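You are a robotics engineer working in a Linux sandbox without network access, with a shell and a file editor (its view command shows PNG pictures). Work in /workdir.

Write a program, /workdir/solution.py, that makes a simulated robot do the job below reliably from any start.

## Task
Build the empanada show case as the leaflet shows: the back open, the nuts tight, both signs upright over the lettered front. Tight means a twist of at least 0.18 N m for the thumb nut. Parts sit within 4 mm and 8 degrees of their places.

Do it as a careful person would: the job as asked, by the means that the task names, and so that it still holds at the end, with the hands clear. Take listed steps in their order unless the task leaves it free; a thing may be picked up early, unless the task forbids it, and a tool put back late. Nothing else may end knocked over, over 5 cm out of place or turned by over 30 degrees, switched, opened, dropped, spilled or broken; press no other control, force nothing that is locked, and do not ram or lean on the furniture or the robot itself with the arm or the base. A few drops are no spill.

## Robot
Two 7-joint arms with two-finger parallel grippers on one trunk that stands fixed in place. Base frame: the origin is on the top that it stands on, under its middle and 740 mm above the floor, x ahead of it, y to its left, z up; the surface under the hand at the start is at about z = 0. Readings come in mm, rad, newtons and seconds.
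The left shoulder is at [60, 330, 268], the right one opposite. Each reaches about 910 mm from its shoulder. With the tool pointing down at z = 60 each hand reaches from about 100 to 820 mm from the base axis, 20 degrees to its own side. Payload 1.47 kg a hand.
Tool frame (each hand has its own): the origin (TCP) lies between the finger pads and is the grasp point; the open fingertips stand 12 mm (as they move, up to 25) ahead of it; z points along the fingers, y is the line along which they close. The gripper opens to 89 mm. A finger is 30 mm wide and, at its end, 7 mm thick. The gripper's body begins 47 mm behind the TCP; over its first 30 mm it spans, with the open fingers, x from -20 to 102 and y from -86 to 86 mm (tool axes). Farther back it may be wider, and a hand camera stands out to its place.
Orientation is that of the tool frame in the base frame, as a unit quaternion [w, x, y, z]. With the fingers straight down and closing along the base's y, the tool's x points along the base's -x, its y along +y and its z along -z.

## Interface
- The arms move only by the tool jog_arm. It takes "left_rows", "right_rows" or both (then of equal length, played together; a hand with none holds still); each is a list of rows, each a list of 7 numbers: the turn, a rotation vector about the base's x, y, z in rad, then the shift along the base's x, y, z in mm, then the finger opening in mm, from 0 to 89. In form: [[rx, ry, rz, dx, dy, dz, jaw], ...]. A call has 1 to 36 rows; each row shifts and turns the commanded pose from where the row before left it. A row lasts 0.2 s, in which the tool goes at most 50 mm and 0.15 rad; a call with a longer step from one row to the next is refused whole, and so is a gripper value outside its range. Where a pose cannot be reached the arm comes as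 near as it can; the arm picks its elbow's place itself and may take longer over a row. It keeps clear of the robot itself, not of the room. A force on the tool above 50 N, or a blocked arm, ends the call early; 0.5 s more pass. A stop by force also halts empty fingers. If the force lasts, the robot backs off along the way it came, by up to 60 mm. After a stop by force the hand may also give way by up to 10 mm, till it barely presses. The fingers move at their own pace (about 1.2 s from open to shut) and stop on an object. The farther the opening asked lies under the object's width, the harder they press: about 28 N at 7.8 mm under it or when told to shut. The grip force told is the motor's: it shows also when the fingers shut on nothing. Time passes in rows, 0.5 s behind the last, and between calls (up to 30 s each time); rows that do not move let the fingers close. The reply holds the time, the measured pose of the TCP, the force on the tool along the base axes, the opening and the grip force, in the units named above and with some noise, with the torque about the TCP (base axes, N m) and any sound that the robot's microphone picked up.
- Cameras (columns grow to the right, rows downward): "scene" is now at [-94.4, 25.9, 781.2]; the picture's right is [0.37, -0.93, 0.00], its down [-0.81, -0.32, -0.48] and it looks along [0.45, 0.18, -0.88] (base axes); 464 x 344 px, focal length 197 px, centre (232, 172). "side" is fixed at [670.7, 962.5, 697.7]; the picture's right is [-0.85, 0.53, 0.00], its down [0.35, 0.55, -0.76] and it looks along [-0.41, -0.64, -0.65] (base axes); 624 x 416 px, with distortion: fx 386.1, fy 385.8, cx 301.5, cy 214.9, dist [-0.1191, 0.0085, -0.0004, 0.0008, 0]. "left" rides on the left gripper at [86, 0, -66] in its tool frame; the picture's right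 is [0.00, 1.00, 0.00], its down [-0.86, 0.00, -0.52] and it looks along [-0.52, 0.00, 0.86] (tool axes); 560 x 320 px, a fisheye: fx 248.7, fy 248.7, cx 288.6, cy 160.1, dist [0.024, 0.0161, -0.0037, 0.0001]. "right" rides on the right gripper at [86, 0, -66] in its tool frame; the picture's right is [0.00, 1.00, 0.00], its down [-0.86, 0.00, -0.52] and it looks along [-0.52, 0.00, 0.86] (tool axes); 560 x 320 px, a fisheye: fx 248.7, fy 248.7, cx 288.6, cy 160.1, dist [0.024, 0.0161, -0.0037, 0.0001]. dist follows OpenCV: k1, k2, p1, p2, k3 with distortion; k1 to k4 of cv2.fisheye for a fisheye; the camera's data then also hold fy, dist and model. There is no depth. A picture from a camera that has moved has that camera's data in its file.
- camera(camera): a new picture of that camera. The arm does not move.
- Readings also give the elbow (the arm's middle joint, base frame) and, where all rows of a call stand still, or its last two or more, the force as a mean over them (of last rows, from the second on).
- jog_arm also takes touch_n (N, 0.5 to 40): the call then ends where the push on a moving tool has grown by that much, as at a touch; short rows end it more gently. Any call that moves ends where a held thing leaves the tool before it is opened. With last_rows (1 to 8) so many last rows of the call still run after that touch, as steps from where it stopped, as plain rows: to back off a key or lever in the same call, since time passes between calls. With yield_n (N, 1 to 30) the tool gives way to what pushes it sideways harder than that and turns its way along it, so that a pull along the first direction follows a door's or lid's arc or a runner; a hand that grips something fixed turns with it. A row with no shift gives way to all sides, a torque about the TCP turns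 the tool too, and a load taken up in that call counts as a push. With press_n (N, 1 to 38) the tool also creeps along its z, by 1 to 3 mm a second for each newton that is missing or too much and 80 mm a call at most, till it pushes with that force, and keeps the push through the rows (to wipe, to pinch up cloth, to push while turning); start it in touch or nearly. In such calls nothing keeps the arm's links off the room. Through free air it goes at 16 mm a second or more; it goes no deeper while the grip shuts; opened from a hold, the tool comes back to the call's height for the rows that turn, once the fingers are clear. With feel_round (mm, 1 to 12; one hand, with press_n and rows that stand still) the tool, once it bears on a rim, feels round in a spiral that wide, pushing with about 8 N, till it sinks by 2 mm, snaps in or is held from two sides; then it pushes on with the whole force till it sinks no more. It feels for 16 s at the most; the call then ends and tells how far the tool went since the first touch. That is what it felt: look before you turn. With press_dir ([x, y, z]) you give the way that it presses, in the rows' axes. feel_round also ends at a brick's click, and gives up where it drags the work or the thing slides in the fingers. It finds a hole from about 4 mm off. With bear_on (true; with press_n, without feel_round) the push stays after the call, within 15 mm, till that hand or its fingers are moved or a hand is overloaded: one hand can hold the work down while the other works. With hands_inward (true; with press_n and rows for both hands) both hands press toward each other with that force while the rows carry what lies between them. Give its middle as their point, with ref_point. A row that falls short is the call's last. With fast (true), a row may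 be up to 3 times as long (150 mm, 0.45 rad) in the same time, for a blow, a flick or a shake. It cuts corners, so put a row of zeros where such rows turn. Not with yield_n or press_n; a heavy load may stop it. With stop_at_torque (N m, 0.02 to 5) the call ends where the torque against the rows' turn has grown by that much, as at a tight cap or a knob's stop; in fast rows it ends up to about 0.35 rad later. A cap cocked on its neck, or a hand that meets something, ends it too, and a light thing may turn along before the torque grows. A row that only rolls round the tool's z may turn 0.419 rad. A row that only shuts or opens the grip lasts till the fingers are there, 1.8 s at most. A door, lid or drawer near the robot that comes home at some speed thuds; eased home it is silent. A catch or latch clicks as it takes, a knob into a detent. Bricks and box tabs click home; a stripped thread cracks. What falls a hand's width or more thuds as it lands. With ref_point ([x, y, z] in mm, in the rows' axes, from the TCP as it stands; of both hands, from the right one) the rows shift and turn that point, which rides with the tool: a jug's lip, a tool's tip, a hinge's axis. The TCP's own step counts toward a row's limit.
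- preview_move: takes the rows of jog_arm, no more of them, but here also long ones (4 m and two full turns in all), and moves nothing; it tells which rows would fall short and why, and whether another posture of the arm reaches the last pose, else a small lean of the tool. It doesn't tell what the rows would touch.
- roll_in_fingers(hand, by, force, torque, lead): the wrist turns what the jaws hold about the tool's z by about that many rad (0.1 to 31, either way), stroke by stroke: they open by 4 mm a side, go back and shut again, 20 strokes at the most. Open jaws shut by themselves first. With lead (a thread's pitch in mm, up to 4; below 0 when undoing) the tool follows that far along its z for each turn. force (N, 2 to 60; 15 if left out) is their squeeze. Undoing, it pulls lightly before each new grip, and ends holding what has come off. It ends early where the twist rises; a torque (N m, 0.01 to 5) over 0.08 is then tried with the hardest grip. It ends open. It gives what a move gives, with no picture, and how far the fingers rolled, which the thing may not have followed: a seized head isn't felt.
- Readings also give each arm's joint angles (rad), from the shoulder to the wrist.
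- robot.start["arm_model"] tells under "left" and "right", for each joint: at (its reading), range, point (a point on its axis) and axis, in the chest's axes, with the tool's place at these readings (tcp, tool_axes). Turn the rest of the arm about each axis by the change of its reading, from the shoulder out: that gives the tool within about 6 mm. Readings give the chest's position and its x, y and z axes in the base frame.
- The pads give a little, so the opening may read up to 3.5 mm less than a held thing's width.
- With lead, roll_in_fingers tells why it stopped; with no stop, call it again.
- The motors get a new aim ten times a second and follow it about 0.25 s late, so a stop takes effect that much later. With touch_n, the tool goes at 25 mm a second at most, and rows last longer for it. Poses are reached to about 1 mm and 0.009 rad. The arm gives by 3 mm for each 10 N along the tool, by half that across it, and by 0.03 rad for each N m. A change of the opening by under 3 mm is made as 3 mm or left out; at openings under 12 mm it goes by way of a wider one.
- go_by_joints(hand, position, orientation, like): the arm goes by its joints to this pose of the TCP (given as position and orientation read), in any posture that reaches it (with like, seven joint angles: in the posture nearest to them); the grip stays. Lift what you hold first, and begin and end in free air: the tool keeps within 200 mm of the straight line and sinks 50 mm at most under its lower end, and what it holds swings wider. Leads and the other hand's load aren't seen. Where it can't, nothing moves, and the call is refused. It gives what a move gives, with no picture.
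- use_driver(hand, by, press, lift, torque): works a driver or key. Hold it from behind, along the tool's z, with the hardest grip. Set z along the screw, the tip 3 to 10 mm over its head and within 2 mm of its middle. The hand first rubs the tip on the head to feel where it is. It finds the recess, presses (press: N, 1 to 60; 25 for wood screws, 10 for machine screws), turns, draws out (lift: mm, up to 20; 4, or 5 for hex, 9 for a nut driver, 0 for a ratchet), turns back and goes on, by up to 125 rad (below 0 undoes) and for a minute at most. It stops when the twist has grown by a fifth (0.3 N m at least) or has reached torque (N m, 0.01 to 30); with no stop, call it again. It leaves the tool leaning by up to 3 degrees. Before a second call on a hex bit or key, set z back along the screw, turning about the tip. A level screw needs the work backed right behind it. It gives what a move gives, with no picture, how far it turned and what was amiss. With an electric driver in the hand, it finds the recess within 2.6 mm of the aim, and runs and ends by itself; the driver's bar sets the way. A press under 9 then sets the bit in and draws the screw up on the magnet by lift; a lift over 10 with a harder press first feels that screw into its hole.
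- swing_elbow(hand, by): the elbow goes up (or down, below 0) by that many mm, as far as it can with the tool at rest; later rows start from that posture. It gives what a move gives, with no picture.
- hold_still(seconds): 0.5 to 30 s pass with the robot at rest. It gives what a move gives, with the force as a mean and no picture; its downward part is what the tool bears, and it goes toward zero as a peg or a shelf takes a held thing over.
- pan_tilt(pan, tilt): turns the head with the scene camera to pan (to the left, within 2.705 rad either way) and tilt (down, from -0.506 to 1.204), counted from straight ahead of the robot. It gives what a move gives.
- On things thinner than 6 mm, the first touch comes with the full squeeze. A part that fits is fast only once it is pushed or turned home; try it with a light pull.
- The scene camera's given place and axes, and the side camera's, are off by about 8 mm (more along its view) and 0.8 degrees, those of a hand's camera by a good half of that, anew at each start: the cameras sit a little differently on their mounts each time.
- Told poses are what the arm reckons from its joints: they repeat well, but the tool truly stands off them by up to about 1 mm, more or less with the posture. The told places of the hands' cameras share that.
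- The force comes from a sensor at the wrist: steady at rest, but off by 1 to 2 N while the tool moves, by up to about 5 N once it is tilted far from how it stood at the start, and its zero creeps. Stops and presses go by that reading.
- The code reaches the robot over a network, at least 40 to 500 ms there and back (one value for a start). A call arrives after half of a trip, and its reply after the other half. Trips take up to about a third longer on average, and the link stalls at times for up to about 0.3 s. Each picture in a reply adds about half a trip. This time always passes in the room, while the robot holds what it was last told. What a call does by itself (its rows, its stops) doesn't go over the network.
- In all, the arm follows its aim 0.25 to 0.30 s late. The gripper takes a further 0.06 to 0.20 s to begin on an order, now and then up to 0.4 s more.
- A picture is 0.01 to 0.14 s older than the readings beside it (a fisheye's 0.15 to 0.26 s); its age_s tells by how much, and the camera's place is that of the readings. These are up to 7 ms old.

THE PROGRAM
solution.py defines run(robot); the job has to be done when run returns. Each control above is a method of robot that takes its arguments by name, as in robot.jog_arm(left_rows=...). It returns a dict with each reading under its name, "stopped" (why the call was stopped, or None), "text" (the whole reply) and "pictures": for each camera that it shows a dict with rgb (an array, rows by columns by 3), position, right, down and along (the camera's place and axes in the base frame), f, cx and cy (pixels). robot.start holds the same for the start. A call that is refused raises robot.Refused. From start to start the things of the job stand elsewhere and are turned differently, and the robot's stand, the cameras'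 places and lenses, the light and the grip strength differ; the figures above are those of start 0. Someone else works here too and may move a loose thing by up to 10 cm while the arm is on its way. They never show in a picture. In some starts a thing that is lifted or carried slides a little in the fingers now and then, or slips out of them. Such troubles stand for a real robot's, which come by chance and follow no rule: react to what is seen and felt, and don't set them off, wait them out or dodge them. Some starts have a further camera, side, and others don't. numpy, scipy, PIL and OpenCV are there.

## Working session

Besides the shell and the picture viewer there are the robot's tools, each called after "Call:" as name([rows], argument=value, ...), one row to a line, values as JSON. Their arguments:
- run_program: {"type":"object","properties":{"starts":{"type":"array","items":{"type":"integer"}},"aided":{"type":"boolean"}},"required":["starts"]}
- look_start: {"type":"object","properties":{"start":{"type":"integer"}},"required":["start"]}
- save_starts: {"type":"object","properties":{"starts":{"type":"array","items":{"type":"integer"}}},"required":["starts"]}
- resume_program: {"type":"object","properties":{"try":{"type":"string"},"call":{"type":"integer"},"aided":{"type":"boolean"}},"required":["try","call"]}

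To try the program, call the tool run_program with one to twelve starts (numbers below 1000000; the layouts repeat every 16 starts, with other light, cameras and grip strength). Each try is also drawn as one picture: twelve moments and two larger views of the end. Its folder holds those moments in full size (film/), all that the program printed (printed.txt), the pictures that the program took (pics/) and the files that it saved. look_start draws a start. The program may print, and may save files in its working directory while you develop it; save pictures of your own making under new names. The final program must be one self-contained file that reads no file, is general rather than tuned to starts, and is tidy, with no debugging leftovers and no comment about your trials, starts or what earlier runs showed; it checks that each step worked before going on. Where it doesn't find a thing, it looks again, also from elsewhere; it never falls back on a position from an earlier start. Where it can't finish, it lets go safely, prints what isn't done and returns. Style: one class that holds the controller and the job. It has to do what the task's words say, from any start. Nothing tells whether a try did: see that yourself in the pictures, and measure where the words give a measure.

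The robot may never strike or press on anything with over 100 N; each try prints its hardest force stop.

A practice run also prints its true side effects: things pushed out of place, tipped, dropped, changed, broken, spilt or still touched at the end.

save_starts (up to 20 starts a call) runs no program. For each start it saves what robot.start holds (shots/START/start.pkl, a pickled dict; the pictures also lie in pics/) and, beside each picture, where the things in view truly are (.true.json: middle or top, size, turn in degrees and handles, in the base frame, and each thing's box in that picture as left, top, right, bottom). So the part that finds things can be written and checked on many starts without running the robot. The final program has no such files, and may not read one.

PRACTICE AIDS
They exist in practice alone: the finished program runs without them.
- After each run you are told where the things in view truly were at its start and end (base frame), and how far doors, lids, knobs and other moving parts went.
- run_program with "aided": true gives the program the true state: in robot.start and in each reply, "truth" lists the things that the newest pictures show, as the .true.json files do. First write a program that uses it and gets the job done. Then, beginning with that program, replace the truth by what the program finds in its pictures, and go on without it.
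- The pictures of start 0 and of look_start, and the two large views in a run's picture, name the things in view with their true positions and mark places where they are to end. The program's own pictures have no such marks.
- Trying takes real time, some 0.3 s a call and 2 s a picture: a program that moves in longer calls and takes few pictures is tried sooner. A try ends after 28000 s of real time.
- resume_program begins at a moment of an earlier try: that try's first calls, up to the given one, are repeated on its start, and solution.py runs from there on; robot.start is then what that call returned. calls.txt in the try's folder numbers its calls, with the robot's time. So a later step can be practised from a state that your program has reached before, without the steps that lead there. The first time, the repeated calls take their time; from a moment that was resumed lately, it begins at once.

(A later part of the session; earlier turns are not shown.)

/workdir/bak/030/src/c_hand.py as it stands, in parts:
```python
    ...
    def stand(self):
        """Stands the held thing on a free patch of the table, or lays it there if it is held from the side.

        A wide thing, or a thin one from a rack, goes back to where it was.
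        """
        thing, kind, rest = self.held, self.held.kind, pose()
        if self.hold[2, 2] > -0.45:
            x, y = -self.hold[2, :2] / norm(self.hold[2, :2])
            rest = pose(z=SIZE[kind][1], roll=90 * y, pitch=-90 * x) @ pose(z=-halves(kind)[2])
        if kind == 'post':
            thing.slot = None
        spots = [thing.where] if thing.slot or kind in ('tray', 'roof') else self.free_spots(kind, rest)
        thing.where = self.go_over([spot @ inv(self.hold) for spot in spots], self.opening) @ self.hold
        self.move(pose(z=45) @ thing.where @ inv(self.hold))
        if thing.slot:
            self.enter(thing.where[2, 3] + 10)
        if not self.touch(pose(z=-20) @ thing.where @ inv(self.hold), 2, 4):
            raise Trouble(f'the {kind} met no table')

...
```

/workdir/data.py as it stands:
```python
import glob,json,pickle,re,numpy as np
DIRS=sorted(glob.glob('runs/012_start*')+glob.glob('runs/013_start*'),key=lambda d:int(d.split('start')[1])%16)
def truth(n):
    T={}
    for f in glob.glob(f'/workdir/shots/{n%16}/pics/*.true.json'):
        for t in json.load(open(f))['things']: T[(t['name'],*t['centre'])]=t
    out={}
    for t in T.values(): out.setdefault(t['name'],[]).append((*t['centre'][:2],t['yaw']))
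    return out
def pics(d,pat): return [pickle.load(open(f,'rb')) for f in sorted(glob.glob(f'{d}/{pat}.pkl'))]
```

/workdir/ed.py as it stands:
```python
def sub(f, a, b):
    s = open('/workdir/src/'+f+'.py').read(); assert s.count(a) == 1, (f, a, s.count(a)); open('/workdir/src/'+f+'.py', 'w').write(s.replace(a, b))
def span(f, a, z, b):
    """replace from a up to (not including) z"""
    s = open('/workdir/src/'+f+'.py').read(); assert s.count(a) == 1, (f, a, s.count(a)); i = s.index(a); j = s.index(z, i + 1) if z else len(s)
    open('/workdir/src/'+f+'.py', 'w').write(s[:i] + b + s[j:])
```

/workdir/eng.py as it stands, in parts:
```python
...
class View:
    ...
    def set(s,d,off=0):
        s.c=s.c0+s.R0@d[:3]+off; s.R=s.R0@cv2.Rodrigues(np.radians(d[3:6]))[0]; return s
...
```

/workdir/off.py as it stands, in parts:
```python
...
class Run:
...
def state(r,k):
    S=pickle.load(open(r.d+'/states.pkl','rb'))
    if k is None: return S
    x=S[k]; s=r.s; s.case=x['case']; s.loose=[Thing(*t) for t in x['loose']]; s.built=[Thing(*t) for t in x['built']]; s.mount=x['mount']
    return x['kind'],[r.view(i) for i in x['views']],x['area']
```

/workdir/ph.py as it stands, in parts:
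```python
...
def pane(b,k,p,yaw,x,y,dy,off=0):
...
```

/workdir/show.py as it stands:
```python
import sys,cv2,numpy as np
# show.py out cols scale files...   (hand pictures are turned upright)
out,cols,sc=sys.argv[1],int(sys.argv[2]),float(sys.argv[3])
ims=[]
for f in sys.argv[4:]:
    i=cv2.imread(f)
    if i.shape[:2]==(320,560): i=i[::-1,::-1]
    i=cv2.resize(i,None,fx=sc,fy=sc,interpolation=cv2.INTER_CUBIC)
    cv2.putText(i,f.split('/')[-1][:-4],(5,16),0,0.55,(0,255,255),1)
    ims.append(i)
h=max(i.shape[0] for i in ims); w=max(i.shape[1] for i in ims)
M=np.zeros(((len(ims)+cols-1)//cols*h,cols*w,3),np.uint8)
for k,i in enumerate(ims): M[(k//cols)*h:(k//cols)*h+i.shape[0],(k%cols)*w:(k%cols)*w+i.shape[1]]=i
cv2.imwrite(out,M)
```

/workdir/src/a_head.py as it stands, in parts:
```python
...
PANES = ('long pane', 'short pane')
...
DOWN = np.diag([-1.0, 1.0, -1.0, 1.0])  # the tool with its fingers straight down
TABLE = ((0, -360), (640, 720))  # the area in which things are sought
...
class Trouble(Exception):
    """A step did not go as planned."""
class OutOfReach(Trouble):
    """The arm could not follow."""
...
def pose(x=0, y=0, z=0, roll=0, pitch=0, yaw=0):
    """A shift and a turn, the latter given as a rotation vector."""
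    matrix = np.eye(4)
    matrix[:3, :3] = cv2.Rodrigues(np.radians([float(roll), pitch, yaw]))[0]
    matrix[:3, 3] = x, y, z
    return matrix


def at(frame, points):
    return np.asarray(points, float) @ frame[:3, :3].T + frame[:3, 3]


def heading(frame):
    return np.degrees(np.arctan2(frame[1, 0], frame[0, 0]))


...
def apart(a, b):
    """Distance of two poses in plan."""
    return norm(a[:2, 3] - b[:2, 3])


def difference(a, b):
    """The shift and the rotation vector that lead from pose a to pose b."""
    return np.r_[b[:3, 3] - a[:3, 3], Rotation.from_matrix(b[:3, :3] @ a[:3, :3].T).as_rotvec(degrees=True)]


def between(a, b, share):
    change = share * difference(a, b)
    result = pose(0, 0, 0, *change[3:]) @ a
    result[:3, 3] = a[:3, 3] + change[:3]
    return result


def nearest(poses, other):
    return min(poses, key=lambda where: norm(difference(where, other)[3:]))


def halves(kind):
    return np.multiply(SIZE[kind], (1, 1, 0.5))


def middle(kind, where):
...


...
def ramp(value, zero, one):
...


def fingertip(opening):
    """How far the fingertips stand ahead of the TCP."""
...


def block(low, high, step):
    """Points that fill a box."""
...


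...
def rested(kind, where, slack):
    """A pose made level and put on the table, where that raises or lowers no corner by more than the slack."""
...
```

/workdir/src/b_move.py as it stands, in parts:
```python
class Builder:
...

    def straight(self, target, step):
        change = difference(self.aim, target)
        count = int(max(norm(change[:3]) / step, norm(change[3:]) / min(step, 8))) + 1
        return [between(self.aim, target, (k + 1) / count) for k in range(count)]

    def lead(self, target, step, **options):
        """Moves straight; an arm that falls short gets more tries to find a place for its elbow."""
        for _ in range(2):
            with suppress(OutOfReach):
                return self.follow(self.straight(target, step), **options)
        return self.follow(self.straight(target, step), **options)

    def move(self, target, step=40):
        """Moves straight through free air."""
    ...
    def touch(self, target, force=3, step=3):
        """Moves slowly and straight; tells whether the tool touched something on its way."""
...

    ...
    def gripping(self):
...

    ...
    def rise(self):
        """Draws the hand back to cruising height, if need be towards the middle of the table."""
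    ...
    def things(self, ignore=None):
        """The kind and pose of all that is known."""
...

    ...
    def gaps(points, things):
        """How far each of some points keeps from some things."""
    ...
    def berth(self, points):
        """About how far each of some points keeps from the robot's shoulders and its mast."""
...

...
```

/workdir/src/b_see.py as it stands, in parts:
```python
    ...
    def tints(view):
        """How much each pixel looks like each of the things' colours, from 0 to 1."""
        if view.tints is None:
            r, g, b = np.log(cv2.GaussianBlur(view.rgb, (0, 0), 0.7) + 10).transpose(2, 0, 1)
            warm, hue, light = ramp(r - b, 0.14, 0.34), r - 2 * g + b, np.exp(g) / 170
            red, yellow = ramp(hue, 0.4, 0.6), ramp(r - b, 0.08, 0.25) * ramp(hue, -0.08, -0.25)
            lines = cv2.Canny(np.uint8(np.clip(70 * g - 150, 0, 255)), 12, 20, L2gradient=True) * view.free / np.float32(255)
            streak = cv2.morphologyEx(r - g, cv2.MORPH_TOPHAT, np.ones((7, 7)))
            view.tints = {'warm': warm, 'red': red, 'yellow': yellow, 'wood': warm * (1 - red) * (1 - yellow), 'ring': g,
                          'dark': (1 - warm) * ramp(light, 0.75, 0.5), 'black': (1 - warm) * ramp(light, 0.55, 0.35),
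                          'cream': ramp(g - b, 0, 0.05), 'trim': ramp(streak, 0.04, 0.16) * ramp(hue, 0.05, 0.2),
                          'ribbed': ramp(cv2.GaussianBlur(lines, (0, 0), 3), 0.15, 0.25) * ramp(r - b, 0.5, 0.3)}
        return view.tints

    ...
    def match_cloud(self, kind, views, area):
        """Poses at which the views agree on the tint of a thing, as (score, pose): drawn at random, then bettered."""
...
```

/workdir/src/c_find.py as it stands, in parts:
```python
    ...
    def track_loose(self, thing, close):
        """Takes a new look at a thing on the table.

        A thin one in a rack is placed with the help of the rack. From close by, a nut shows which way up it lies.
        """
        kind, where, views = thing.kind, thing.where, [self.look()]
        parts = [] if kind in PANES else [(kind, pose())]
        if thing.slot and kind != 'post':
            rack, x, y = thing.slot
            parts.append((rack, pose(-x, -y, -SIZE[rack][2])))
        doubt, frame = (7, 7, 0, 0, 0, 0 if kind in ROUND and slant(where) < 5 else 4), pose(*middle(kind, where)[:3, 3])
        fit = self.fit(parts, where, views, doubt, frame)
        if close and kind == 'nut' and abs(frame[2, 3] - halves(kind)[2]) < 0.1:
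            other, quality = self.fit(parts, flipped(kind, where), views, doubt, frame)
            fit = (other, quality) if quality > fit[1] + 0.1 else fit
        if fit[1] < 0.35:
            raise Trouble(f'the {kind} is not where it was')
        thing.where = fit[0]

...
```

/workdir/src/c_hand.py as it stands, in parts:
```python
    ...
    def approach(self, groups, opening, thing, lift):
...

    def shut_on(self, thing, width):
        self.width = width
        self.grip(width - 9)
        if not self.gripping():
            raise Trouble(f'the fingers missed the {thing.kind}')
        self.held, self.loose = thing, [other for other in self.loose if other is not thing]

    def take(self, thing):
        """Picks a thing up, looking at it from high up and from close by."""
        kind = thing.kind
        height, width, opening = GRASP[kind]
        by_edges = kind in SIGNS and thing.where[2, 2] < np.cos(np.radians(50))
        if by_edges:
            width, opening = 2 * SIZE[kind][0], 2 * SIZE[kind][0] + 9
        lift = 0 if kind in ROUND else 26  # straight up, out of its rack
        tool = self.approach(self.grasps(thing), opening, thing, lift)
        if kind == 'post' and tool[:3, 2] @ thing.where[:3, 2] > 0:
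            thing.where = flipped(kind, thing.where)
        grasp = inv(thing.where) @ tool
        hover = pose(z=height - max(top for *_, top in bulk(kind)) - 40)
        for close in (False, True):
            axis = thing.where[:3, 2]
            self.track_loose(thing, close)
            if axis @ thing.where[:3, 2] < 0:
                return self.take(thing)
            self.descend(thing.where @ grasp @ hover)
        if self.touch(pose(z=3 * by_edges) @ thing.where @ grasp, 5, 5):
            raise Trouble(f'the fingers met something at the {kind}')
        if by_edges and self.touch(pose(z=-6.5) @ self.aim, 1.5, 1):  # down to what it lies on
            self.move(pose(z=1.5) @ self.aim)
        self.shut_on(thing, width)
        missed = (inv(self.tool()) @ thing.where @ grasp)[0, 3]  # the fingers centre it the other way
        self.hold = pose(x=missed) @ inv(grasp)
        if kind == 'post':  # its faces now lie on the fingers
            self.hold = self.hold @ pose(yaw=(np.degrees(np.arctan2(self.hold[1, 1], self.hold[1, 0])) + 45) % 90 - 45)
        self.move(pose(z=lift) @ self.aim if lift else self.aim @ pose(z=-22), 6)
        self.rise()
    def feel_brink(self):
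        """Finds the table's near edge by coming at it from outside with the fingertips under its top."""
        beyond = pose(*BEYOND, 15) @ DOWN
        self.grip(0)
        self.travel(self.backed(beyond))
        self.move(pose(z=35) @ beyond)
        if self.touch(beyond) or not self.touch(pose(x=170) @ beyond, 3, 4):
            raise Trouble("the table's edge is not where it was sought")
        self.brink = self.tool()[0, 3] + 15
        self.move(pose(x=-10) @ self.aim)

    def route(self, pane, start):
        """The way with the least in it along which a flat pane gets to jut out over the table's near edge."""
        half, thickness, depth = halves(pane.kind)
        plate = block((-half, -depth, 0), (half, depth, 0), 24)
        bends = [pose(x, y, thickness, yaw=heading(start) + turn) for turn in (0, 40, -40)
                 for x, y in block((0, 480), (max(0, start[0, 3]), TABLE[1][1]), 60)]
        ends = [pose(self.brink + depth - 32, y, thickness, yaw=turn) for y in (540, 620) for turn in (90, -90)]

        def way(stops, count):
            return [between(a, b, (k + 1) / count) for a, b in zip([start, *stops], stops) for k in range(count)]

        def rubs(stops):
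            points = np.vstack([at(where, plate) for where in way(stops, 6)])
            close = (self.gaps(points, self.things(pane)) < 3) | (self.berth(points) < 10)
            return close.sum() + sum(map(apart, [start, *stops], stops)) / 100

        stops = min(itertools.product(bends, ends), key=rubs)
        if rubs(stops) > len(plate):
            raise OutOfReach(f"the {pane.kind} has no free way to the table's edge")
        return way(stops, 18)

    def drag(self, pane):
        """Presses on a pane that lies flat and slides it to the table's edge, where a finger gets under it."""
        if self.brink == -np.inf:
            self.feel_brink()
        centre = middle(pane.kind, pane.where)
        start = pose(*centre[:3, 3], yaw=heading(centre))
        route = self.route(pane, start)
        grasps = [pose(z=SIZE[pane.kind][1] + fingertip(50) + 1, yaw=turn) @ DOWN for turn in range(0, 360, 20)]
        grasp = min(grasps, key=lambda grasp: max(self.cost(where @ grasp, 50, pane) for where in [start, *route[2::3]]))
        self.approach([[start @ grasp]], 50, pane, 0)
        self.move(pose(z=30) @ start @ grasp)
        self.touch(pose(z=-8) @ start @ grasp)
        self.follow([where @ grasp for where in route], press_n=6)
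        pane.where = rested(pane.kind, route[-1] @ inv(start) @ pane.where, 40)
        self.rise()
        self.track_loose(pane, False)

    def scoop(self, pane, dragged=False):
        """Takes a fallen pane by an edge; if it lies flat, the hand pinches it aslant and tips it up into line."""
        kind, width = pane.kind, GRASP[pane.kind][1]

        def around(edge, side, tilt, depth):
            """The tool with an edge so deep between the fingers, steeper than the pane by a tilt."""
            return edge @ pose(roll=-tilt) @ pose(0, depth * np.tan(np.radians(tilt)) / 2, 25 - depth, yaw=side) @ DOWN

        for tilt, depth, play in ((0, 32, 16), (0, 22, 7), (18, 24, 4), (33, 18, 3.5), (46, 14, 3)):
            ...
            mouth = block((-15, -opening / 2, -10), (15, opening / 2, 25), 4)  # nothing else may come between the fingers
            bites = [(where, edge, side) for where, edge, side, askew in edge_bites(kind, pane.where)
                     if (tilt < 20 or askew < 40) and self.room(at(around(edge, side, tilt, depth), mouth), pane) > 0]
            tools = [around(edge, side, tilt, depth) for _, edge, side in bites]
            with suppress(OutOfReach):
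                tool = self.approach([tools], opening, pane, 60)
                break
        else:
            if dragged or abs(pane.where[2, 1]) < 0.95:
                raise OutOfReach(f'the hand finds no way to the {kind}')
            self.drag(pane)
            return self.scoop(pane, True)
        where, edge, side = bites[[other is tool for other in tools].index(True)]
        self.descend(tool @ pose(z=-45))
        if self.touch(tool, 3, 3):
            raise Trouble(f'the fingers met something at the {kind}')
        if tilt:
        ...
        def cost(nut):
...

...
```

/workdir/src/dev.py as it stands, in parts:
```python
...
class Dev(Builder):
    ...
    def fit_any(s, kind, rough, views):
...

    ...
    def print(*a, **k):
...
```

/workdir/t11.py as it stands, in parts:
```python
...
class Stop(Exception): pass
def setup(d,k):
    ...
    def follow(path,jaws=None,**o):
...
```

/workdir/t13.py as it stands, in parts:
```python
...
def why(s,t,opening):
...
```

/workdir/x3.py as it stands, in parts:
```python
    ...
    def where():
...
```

View /workdir/tmp/a.png

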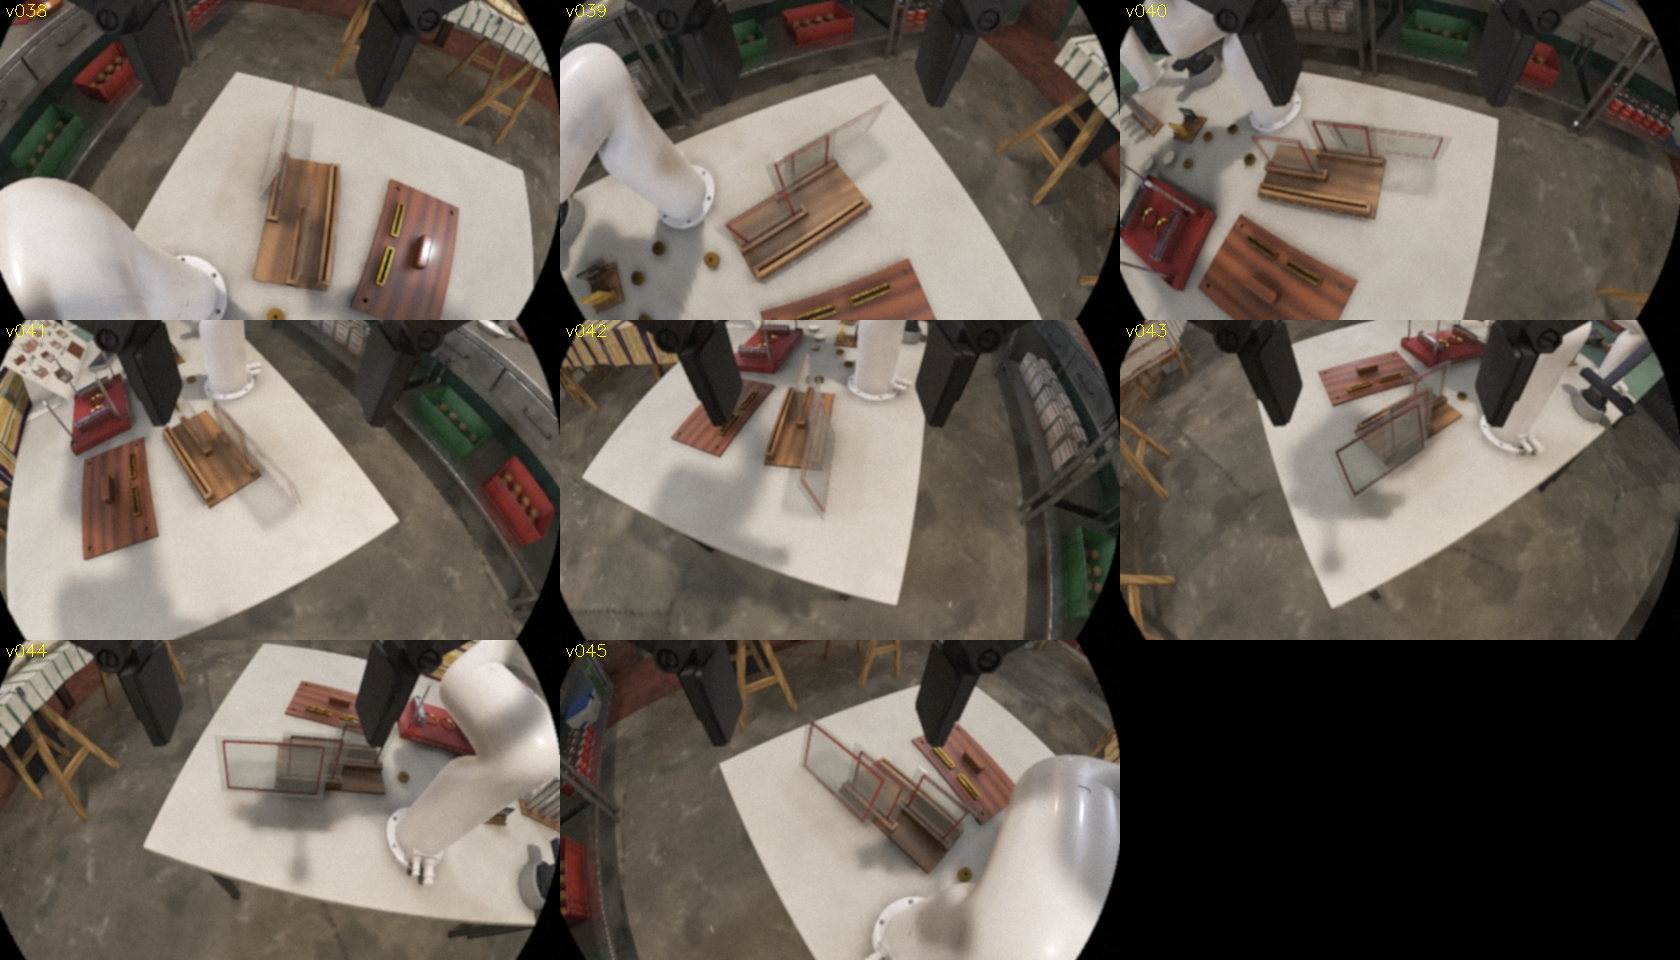

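```bash
cd /workdir && cat > t14.py <<'E'
from off import *
r=Run('039_start140'); kind,V,area=state(r,1); s=r.s
ims=[]
for v in V:
    R,G,B=np.log(cv2.GaussianBlur(v.rgb,(0,0),0.7)+10).transpose(2,0,1); streak=cv2.morphologyEx(R-G,cv2.MORPH_TOPHAT,np.ones((7,7)))
    ims.append(np.hstack([np.uint8(255*s.tints(v)['trim']),np.uint8(np.clip(streak*255/0.12,0,255))])[:, :])
im=np.vstack([np.hstack(ims[k:k+2]) for k in (0,2,4,6)]); cv2.imwrite('tmp/a.png',im)
w=pose(102,615,57,yaw=-80)@pose(roll=15)@pose(z=-59)
for rr in (15,-15):
    w=pose(102,615,57,yaw=-80)@pose(roll=rr)@pose(z=-59); f=s.fit_any(kind,w,V); print(rr,f[1],middle(kind,f[0])[:3,3])
E
python3 t14.py
```

```text
15 0.13950892857142858 [102.69 613.71  58.08]
-15 0.5424107142857143 [102.18 613.99  56.53]
```

View /workdir/tmp/a.png

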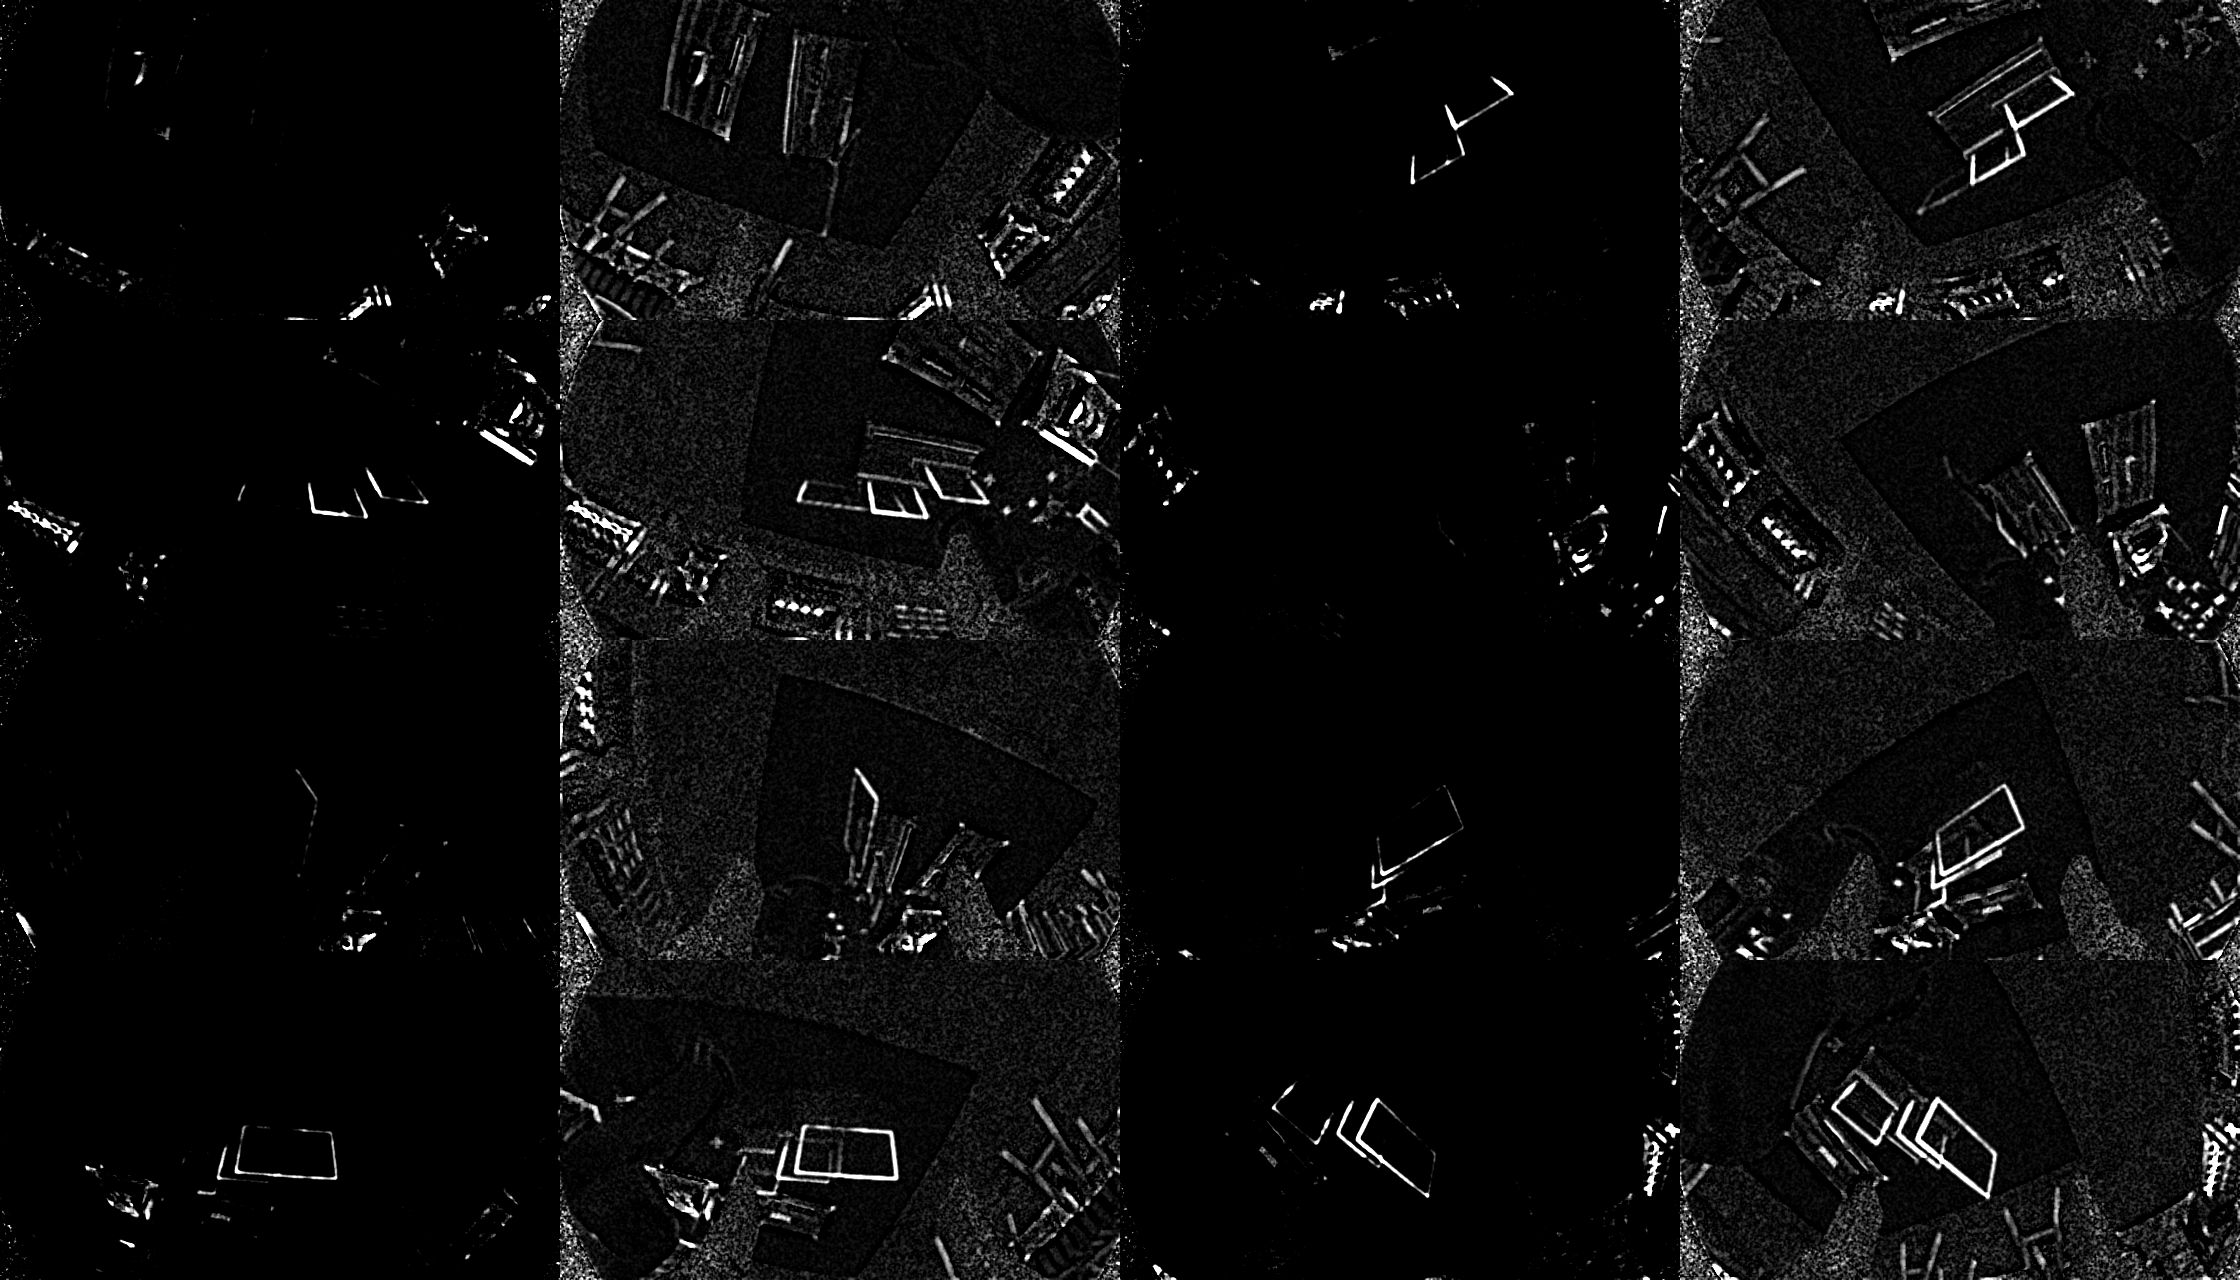

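```bash
cd /workdir && cat > t15.py <<'E'
from off import *
import sys
VAR={'old':(0.04,0.16,0.05,0.2),'a':(0.02,0.1,0,0.1),'b':(0.025,0.12,0.01,0.12),'c':(0.015,0.08,-0.02,0.06)}
def cases():
    for d in sorted(glob.glob('runs/0[23]*/states.pkl')):
        d=d.split('/')[1]
        try: r=Run(d); S=state(r,None)
        except Exception as e: continue
        seen=set()
        for i,x in enumerate(S):
            if x['kind'] in PANES and len(x['views'])>2 and not isinstance(x['area'],tuple):
                c=np.mean(x['area'],0); T=[t for k in x['views'] for t in r.views[k]['truth'] if t['name']==x['kind'] and norm(t['centre'][:2]-c)<190]
                known=[w for k,w,sl in x['loose'] if k==x['kind']]+[x['case']@w for k,w,sl in x['built'] if k==x['kind']]
                T=[t for t in T if all(norm(middle(x['kind'],w)[:3,3]-t['centre'])>12 for w in known)]
                if T and tuple(T[0]['centre']) not in seen: seen.add(tuple(T[0]['centre'])); yield d,i,T[0]
C=list(cases()); print(len(C),flush=True)
for d,i,t in C[int(sys.argv[1])::2]:
    r=Run(d); kind,V,area=state(r,i); s=r.s; out=[]
    for name in sys.argv[2:]:
        a,b,c,e=VAR[name]
        for v in V:
            R,G,B=np.log(cv2.GaussianBlur(v.rgb,(0,0),0.7)+10).transpose(2,0,1); streak=cv2.morphologyEx(R-G,cv2.MORPH_TOPHAT,np.ones((7,7)))
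            v.tints={'trim':ramp(streak,a,b)*ramp(R-2*G+B,c,e)}
        g=s.match_cloud(kind,V,area); g.sort(key=lambda a:-a[0]); found=[]
        for q,w in g:
            if len(found)<8 and all(norm((middle(kind,w)-middle(kind,o))[:3,3])>15 for _,o in found): found.append((q,w))
        e=[norm(middle(kind,w)[:3,3]-t['centre']) for _,w in found] or [999]; k=int(np.argmin(e))
        out.append('%s: #%d e%4.0f q%.2f'%(name,k,e[k],found[k][0] if found else 0))
    print(d,i,kind[0],t['centre'],t['tilt'],' | '.join(out),flush=True)
E
(timeout 560 python3 t15.py 0 old a c > tmp/e0.txt 2>&1 &) ; timeout 560 python3 t15.py 1 old a c > tmp/e1.txt 2>&1; sleep 5; cat tmp/e0.txt tmp/e1.txt
```

```text
54
030_start65 0 s [337.0, 519.0, 15.0] 85 old: #0 e   0 q0.38 | a: #0 e   1 q0.55 | c: #0 e   0 q0.59
030_start65 2 l [384.0, 223.0, 75.0] 90 old: #0 e   1 q0.29 | a: #0 e   1 q0.42 | c: #0 e   1 q0.46
030_start69 1 s [269.0, 477.0, 65.0] 19 old: #1 e   4 q0.05 | a: #0 e   2 q0.11 | c: #1 e   2 q0.13
030_start69 3 s [423.0, 394.0, 14.0] 79 old: #0 e   3 q0.30 | a: #0 e   2 q0.45 | c: #0 e   2 q0.49
030_start73 0 s [376.0, 413.0, 20.0] 88 old: #0 e   2 q0.39 | a: #0 e   2 q0.53 | c: #0 e   2 q0.57
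030_start73 2 l [356.0, 458.0, 21.0] 91 old: #0 e   2 q0.38 | a: #0 e   2 q0.50 | c: #0 e   3 q0.53
030_start75 1 s [126.0, 581.0, 67.0] 0 old: #0 e   3 q0.05 | a: #0 e   3 q0.12 | c: #0 e   2 q0.15
033_start85 1 l [414.0, 232.0, 86.0] 59 old: #0 e   1 q0.10 | a: #0 e   1 q0.23 | c: #0 e   1 q0.27
033_start89 1 s [221.0, 560.0, 67.0] 10 old: #0 e   5 q0.05 | a: #0 e   4 q0.10 | c: #0 e   5 q0.12
033_start89 3 s [214.0, 557.0, 67.0] 0 old: #4 e  11 q0.03 | a: #0 e   3 q0.10 | c: #0 e   4 q0.13
033_start91 0 s [126.0, 489.0, 76.0] 26 old: #0 e   1 q0.09 | a: #0 e   2 q0.17 | c: #0 e   1 q0.21
033_start91 2 s [350.0, 430.0, 14.0] 83 old: #0 e   1 q0.37 | a: #0 e   1 q0.53 | c: #0 e   1 q0.56
038_start124 0 l [221.0, 521.0, 67.0] 0 old: #0 e   3 q0.03 | a: #0 e   2 q0.08 | c: #1 e  12 q0.07
038_start124 2 s [379.0, 234.0, 83.0] 76 old: #0 e   3 q0.15 | a: #0 e   3 q0.24 | c: #0 e   3 q0.27
038_start125 1 l [272.0, 581.0, 77.0] 14 old: #0 e   1 q0.07 | a: #0 e   3 q0.13 | c: #0 e   2 q0.17
038_start125 3 s [106.0, 563.0, 2.0] 90 old: #0 e   2 q0.36 | a: #0 e   1 q0.55 | c: #0 e   1 q0.59
038_start126 1 s [179.0, 500.0, 52.0] 44 old: #0 e   1 q0.27 | a: #0 e   0 q0.35 | c: #0 e   1 q0.37
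038_start128 0 l [206.0, 505.0, 67.0] 3 old: #0 e   1 q0.06 | a: #0 e   4 q0.13 | c: #0 e   2 q0.14
038_start128 2 s [455.0, 390.0, 10.0] 90 old: #0 e   1 q0.36 | a: #0 e   1 q0.48 | c: #0 e   1 q0.51
039_start136 1 l [284.0, 712.0, 17.0] 90 old: #0 e   1 q0.38 | a: #0 e   1 q0.55 | c: #0 e   2 q0.59
039_start138 0 s [225.0, 644.0, 63.0] 4 old: #6 e  21 q0.02 | a: #0 e   2 q0.10 | c: #0 e   3 q0.16
039_start138 2 s [154.0, 577.0, 58.0] 11 old: #1 e   6 q0.02 | a: #0 e   4 q0.07 | c: #0 e   2 q0.10
039_start140 1 l [102.0, 615.0, 57.0] 15 old: #6 e  77 q0.02 | a: #0 e   6 q0.06 | c: #0 e   3 q0.10
039_start142 1 s [46.0, 652.0, 2.0] 90 old: #0 e   3 q0.42 | a: #0 e   2 q0.57 | c: #0 e   3 q0.60
039_start146 0 s [301.0, 718.0, 2.0] 90 old: #0 e   1 q0.40 | a: #0 e   1 q0.56 | c: #0 e   1 q0.60
039_start146 5 s [301.0, 720.0, 2.0] 90 old: #0 e   1 q0.43 | a: #0 e   1 q0.58 | c: #0 e   1 q0.62
039_start148 0 s [265.0, 563.0, 6.0] 86 old: #0 e   1 q0.31 | a: #0 e   0 q0.48 | c: #0 e   1 q0.52
54
030_start65 1 s [318.0, 540.0, 13.0] 85 old: #0 e   1 q0.31 | a: #0 e   0 q0.47 | c: #0 e   0 q0.52
030_start65 4 l [411.0, 224.0, 75.0] 90 old: #0 e   1 q0.32 | a: #0 e   1 q0.43 | c: #0 e   1 q0.46
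030_start69 2 s [402.0, 342.0, 53.0] 27 old: #0 e   3 q0.08 | a: #0 e   1 q0.15 | c: #0 e   2 q0.17
030_start71 0 s [181.0, 470.0, 67.0] 0 old: #0 e   3 q0.07 | a: #0 e   4 q0.14 | c: #0 e   6 q0.14
030_start73 1 s [368.0, 420.0, 9.0] 91 old: #0 e   3 q0.37 | a: #0 e   3 q0.54 | c: #0 e   3 q0.57
030_start75 0 s [184.0, 403.0, 55.0] 23 old: #0 e  12 q0.03 | a: #0 e   2 q0.10 | c: #0 e   2 q0.14
033_start85 0 s [383.0, 419.0, 14.0] 90 old: #0 e   1 q0.36 | a: #0 e   1 q0.53 | c: #0 e   1 q0.57
033_start89 0 s [341.0, 410.0, 23.0] 74 old: #0 e   1 q0.35 | a: #0 e   1 q0.48 | c: #0 e   1 q0.51
033_start89 2 s [217.0, 558.0, 67.0] 0 old: #3 e   6 q0.04 | a: #0 e   5 q0.10 | c: #0 e   7 q0.13
033_start89 4 s [158.0, 531.0, 28.0] 90 old: #0 e   2 q0.33 | a: #0 e   1 q0.51 | c: #0 e   2 q0.55
033_start91 1 s [132.0, 490.0, 76.0] 25 old: #0 e   1 q0.09 | a: #0 e   2 q0.16 | c: #0 e   3 q0.18
033_start91 3 l [148.0, 523.0, 28.0] 90 old: #0 e   3 q0.44 | a: #0 e   2 q0.56 | c: #0 e   2 q0.58
038_start124 1 s [189.0, 469.0, 67.0] 3 old: #2 e   3 q0.05 | a: #0 e   3 q0.11 | c: #0 e   3 q0.15
038_start125 0 l [270.0, 581.0, 77.0] 16 old: #0 e   2 q0.07 | a: #0 e   2 q0.14 | c: #0 e   1 q0.18
038_start125 2 s [229.0, 536.0, 67.0] 0 old: #0 e   1 q0.06 | a: #0 e   1 q0.13 | c: #0 e   1 q0.16
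038_start126 0 l [228.0, 538.0, 67.0] 0 old: #0 e   2 q0.04 | a: #0 e   3 q0.12 | c: #0 e   4 q0.15
038_start126 2 s [135.0, 570.0, 81.0] 90 old: #1 e  41 q0.02 | a: #1 e  25 q0.03 | c: #3 e  18 q0.04
038_start128 1 s [148.0, 487.0, 67.0] 0 old: #0 e   1 q0.06 | a: #0 e   4 q0.14 | c: #0 e   3 q0.17
039_start136 0 s [79.0, 567.0, 59.0] 0 old: #0 e   2 q0.03 | a: #0 e   3 q0.10 | c: #0 e   3 q0.16
039_start136 2 s [427.0, 573.0, 23.0] 87 old: #0 e   1 q0.42 | a: #0 e   1 q0.53 | c: #0 e   1 q0.55
039_start138 1 l [346.0, 548.0, 15.0] 90 old: #0 e   4 q0.35 | a: #0 e   3 q0.53 | c: #0 e   3 q0.58
039_start140 0 s [253.0, 588.0, 42.0] 47 old: #0 e   2 q0.19 | a: #0 e   2 q0.37 | c: #0 e   3 q0.43
039_start142 0 s [116.0, 636.0, 56.0] 21 old: #0 e   4 q0.05 | a: #0 e   3 q0.10 | c: #0 e   3 q0.12
039_start144 0 s [-13.0, 580.0, 2.0] 90 old: #0 e   2 q0.45 | a: #0 e   1 q0.59 | c: #0 e   1 q0.62
039_start146 2 s [301.0, 719.0, 2.0] 90 old: #0 e   1 q0.41 | a: #0 e   1 q0.57 | c: #0 e   1 q0.61
039_start146 6 l [250.0, 581.0, 28.0] 90 old: #0 e   2 q0.45 | a: #0 e   2 q0.56 | c: #0 e   2 q0.59
039_start148 1 l [59.0, 651.0, 65.0] 4 old: #5 e 140 q0.06 | a: #3 e 139 q0.10 | c: #2 e   2 q0.13
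```

```bash
cd /workdir && sed -i '/^for d,k in/,$d' t13.py && cat >> t13.py <<'E'
s,t=setup('039_start139',4); print(t.where); why(s,t,89)
s,t=setup('039_start143',3); print(t.where,[(k,w[:2,3],heading(w)) for k,w in s.things() if 'sign' in k]); why(s,t,65)
E
python3 t13.py;  python3 show.py tmp/a.png 2 1 runs/039_start139/v06[25].png runs/039_start143/v07[79].png
```

```text
[[ -0.03   0.95   0.3  375.76]
 [ -1.    -0.02  -0.02  20.71]
 [ -0.02  -0.3    0.95  11.08]
 [  0.     0.     0.     1.  ]]
group 0 2 2
    (inf, 18, np.float64(-0.8), 'tea light', np.float64(32.6), [381.0, 20.0, 27.0])
    (inf, 18, np.float64(-0.8), 'base', np.float64(0.5), [381.0, 20.0, 27.0])
[[  0.77   0.36   0.53 160.62]
 [ -0.48  -0.21   0.85  90.13]
 [  0.41  -0.91   0.01  13.57]
 [  0.     0.     0.     1.  ]] [('sign rack', array([215.3 ,  89.44]), np.float64(-121.6514313849035)), ('yellow sign', array([235.96,  77.25]), np.float64(-122.01869509193072)), ('black sign', array([160.62,  90.13]), np.float64(-31.9918048864199))]
group 0 8 4
    (inf, 49, np.float64(-3.8), 'sign rack', np.float64(6.3), [174.0, 130.0, 35.0])
    (inf, 49, np.float64(-6.9), 'sign rack', np.float64(6.3), [174.0, 130.0, 35.0])
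    (inf, 56, np.float64(-4.0), 'sign rack', np.float64(6.2), [176.0, 133.0, 34.0])
    (inf, 56, np.float64(-21.7), 'sign rack', np.float64(6.2), [176.0, 133.0, 34.0])
group 1 16 8
    (inf, 28, np.float64(-3.3), 'sign rack', np.float64(6.8), [168.0, 119.0, 34.0])
    (inf, 28, np.float64(-3.3), 'sign rack', np.float64(6.8), [168.0, 119.0, 34.0])
    (inf, 24, np.float64(-3.5), 'sign rack', np.float64(6.6), [165.0, 113.0, 31.0])
    (inf, 24, np.float64(-3.5), 'sign rack', np.float64(6.6), [165.0, 113.0, 31.0])
    (inf, 31, np.float64(-3.6), 'sign rack', np.float64(6.5), [160.0, 107.0, 34.0])
    (inf, 31, np.float64(-3.6), 'sign rack', np.float64(6.5), [160.0, 107.0, 34.0])
```

View /workdir/tmp/a.png

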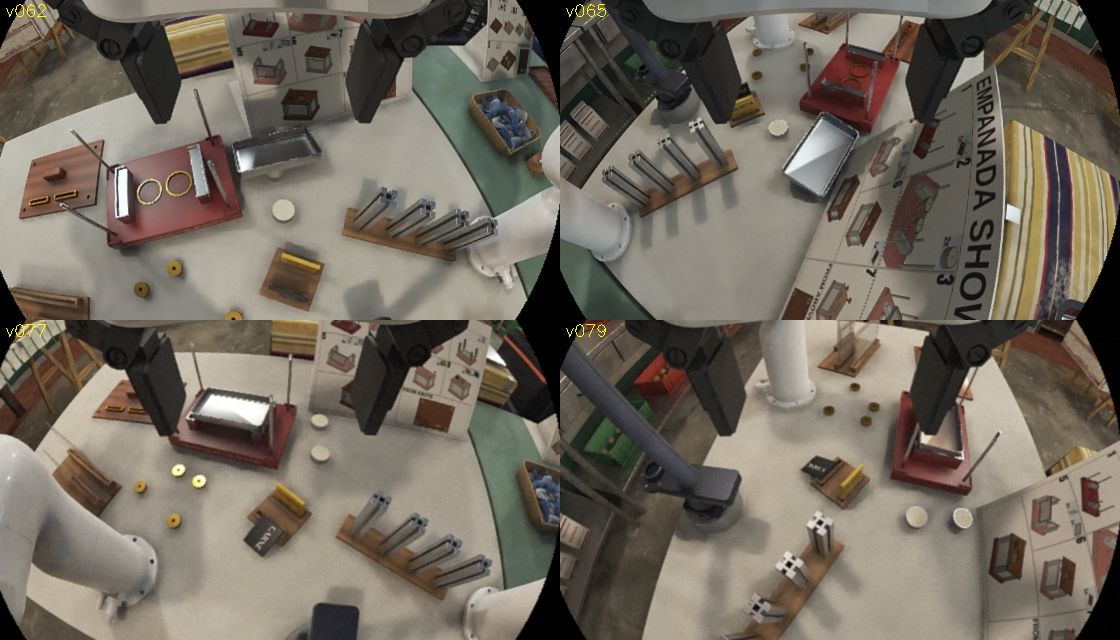

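```bash
cd /workdir && mkdir -p bak/039 && cp -r src bak/039/ && cat > e4.py <<'E'
from ed import *
sub('b_see', "'trim': ramp(streak, 0.04, 0.16) * ramp(hue, 0.05, 0.2),", "'trim': ramp(streak, 0.015, 0.09) * ramp(hue, -0.01, 0.08),")
sub('c_find', "parts = [] if kind in PANES else [(kind, pose())]", "parts = [] if kind in PANES and thing.slot else [(kind, pose())]")
sub('a_head', '''def nearest(poses''', '''def straight(a, b, step):
    """The poses after a on the straight way to b, at most a step apart."""
    change = difference(a, b)
    count = int(max(norm(change[:3]) / step, norm(change[3:]) / min(step, 8))) + 1
    return [between(a, b, (k + 1) / count) for k in range(count)]


def nearest(poses''')
span('b_move', "    def straight(self", "    def lead(self", "")
sub('b_move', '''                return self.follow(self.straight(target, step), **options)
        return self.follow(self.straight(target, step), **options)''', '''                return self.follow(straight(self.aim, target, step), **options)
        return self.follow(straight(self.aim, target, step), **options)''')
span('c_hand', "    def route(self", "    def scoop(self", '''    def route(self, pane, start):
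        """A free way along which a flat pane gets to jut out over the table's near edge, and the hand's pose on it."""
        half, thickness, depth = halves(pane.kind)
        plate = block((-half, -depth, 0), (half, depth, 0), 24)
        bends = [pose(x, y, thickness, yaw=heading(start) + turn) for turn in (0, 40, -40)
                 for x, y in block((0, 480), (max(0, start[0, 3]), TABLE[1][1]), 60)]
        ends = [pose(self.brink + depth - 32, y, thickness, yaw=turn) for y in (540, 620) for turn in (90, -90)]
        grasps = [pose(z=thickness + fingertip(50) + 1, yaw=turn) @ DOWN for turn in range(0, 360, 30)]

        def way(stops, step):
            return [where for a, b in zip([start, *stops], stops) for where in straight(a, b, step)]

        def rubs(stops):
            points = np.vstack([at(where, plate) for where in way(stops, 40)])
            close = (self.gaps(points, self.things(pane)) < 3) | (self.berth(points) < 10)
            return close.sum() + sum(map(apart, [start, *stops], stops)) / 100

        for stops in sorted(itertools.product(bends, ends), key=rubs)[:6]:
            costs = [max(self.cost(where @ grasp, 50, pane) for where in [start, *way(stops, 40)[::2]]) for grasp in grasps]
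            if rubs(stops) < len(plate) / 2 and min(costs) < 100:
                return way(stops, 10), grasps[np.argmin(costs)]
        raise OutOfReach(f"the {pane.kind} has no free way to the table's edge")

    def drag(self, pane):
        """Presses on a pane that lies flat and slides it to the table's edge, where a finger gets under it."""
        if self.brink == -np.inf:
            self.feel_brink()
        centre = middle(pane.kind, pane.where)
        start = pose(*centre[:3, 3], yaw=heading(centre))
        route, grasp = self.route(pane, start)
        self.approach([[start @ grasp]], 50, pane, 0)
        self.move(pose(z=30) @ start @ grasp)
        self.touch(pose(z=-8) @ start @ grasp)
        if not self.follow([where @ grasp for where in route], press_n=6):
            raise Trouble(f'the {pane.kind} would not slide')
        pane.where = rested(pane.kind, route[-1] @ inv(start) @ pane.where, 40)
        self.rise()
        self.track_loose(pane, False)

''')
sub('c_hand', '''        self.move(pose(x=-10) @ self.aim)
''', '''        self.move(pose(x=-10) @ self.aim)
        self.rise()
''')
sub('c_hand', "if dragged or abs(pane.where[2, 1]) < 0.95:", "if dragged or middle(kind, pane.where)[2, 3] > 18:")
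sub('c_hand', '''        if not self.gripping():
            raise Trouble(f'the fingers missed the {thing.kind}')''', '''        if not self.gripping():
            thing.slot = None
            raise Trouble(f'the fingers missed the {thing.kind}')''')
sub('c_hand', '''        tool = self.approach(self.grasps(thing), opening, thing, lift)
''', '''        groups = self.grasps(thing)
        shallow = [tool @ pose(z=-4) for tool in groups[0] if thing.astray]
        tool = self.approach([*groups, shallow], opening, thing, lift)
''')
sub('c_hand', '''5, 5):
            raise Trouble(f'the fingers met something at the {kind}')''', '''5, 5):
            thing.slot = None
            raise Trouble(f'the fingers met something at the {kind}')''')
E
python3 e4.py && grep -n "straight(" src/*.py x1[12].py | head; cat > t12.py <<'E'
from t11 import *
for d,k in (('038_start125',-1),('039_start146',0),('039_start148',0),('039_start136',2),('039_start142',1),('039_start144',0),('039_start136',1)):
    s,t=setup(d,k); s.brink=-80; t0=time.time(); print(d,middle(t.kind,t.where)[:3,3])
    try: s.scoop(t)
    except Trouble as e: print('  ',e)
    print('   %.0fs'%(time.time()-t0))
E
python3 t12.py 2>&1 | grep -v "go_over 0 of"
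```

```text
src/a_head.py:128:def straight(a, b, step):
src/b_move.py:72:                return self.follow(straight(self.aim, target, step), **options)
src/b_move.py:73:        return self.follow(straight(self.aim, target, step), **options)
src/c_hand.py:96:            return [where for a, b in zip([start, *stops], stops) for where in straight(a, b, step)]
038_start125 [105.93 563.77   2.  ]
  go_over 1 of 1 opening 50 cost 3 [105.93 563.77  27.45] slant 0
  route [ 96. 562.] [ 48. 551.] [  0. 540.] [-24. 540.] [-48. 540.] [-53.   540.    27.45]
  go_over 20 of 48 opening 23 cost 24 [-114.69  527.5    10.71] slant 57
   3s
039_start146 [300.52 717.39   2.  ]
  go_over 1 of 1 opening 50 cost 1 [300.52 717.39  27.45] slant 0
  route [291. 718.] [244. 718.] [197. 719.] [150. 720.] [106. 698.] [ 62. 677.] [ 18. 655.] [-26. 633.] [-53.   620.    27.45]
  go_over 20 of 48 opening 23 cost 25 [-114.49  618.99   10.71] slant 57
   6s
039_start148 [264.98 563.57   6.49]
   the short pane has no free way to the table's edge
   8s
039_start136 [427.42 573.    23.44]
   the hand finds no way to the short pane
   1s
039_start142 [ 44.38 653.49   2.  ]
  go_over 1 of 1 opening 50 cost 0 [ 44.38 653.49  27.45] slant 0
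  route [ 36. 655.] [ -8. 654.] [-45. 626.] [-53.   620.    27.45]
  go_over 20 of 48 opening 23 cost 25 [-114.49  618.99   10.71] slant 57
   3s
039_start144 [-13.27 580.94   2.  ]
  go_over 1 of 1 opening 50 cost 0 [-13.27 580.94  27.45] slant 0
  route [ -9. 587.] [ -8. 603.] [-22. 608.] [-36. 614.] [-50. 619.] [-53.   620.    27.45]
  go_over 20 of 48 opening 23 cost 23 [-114.69  657.5    10.71] slant 57
   3s
039_start136 [284.38 711.42  17.19]
  go_over 1 of 46 opening 23 cost 28 [316.55 611.91  40.92] slant 50
   1s
```

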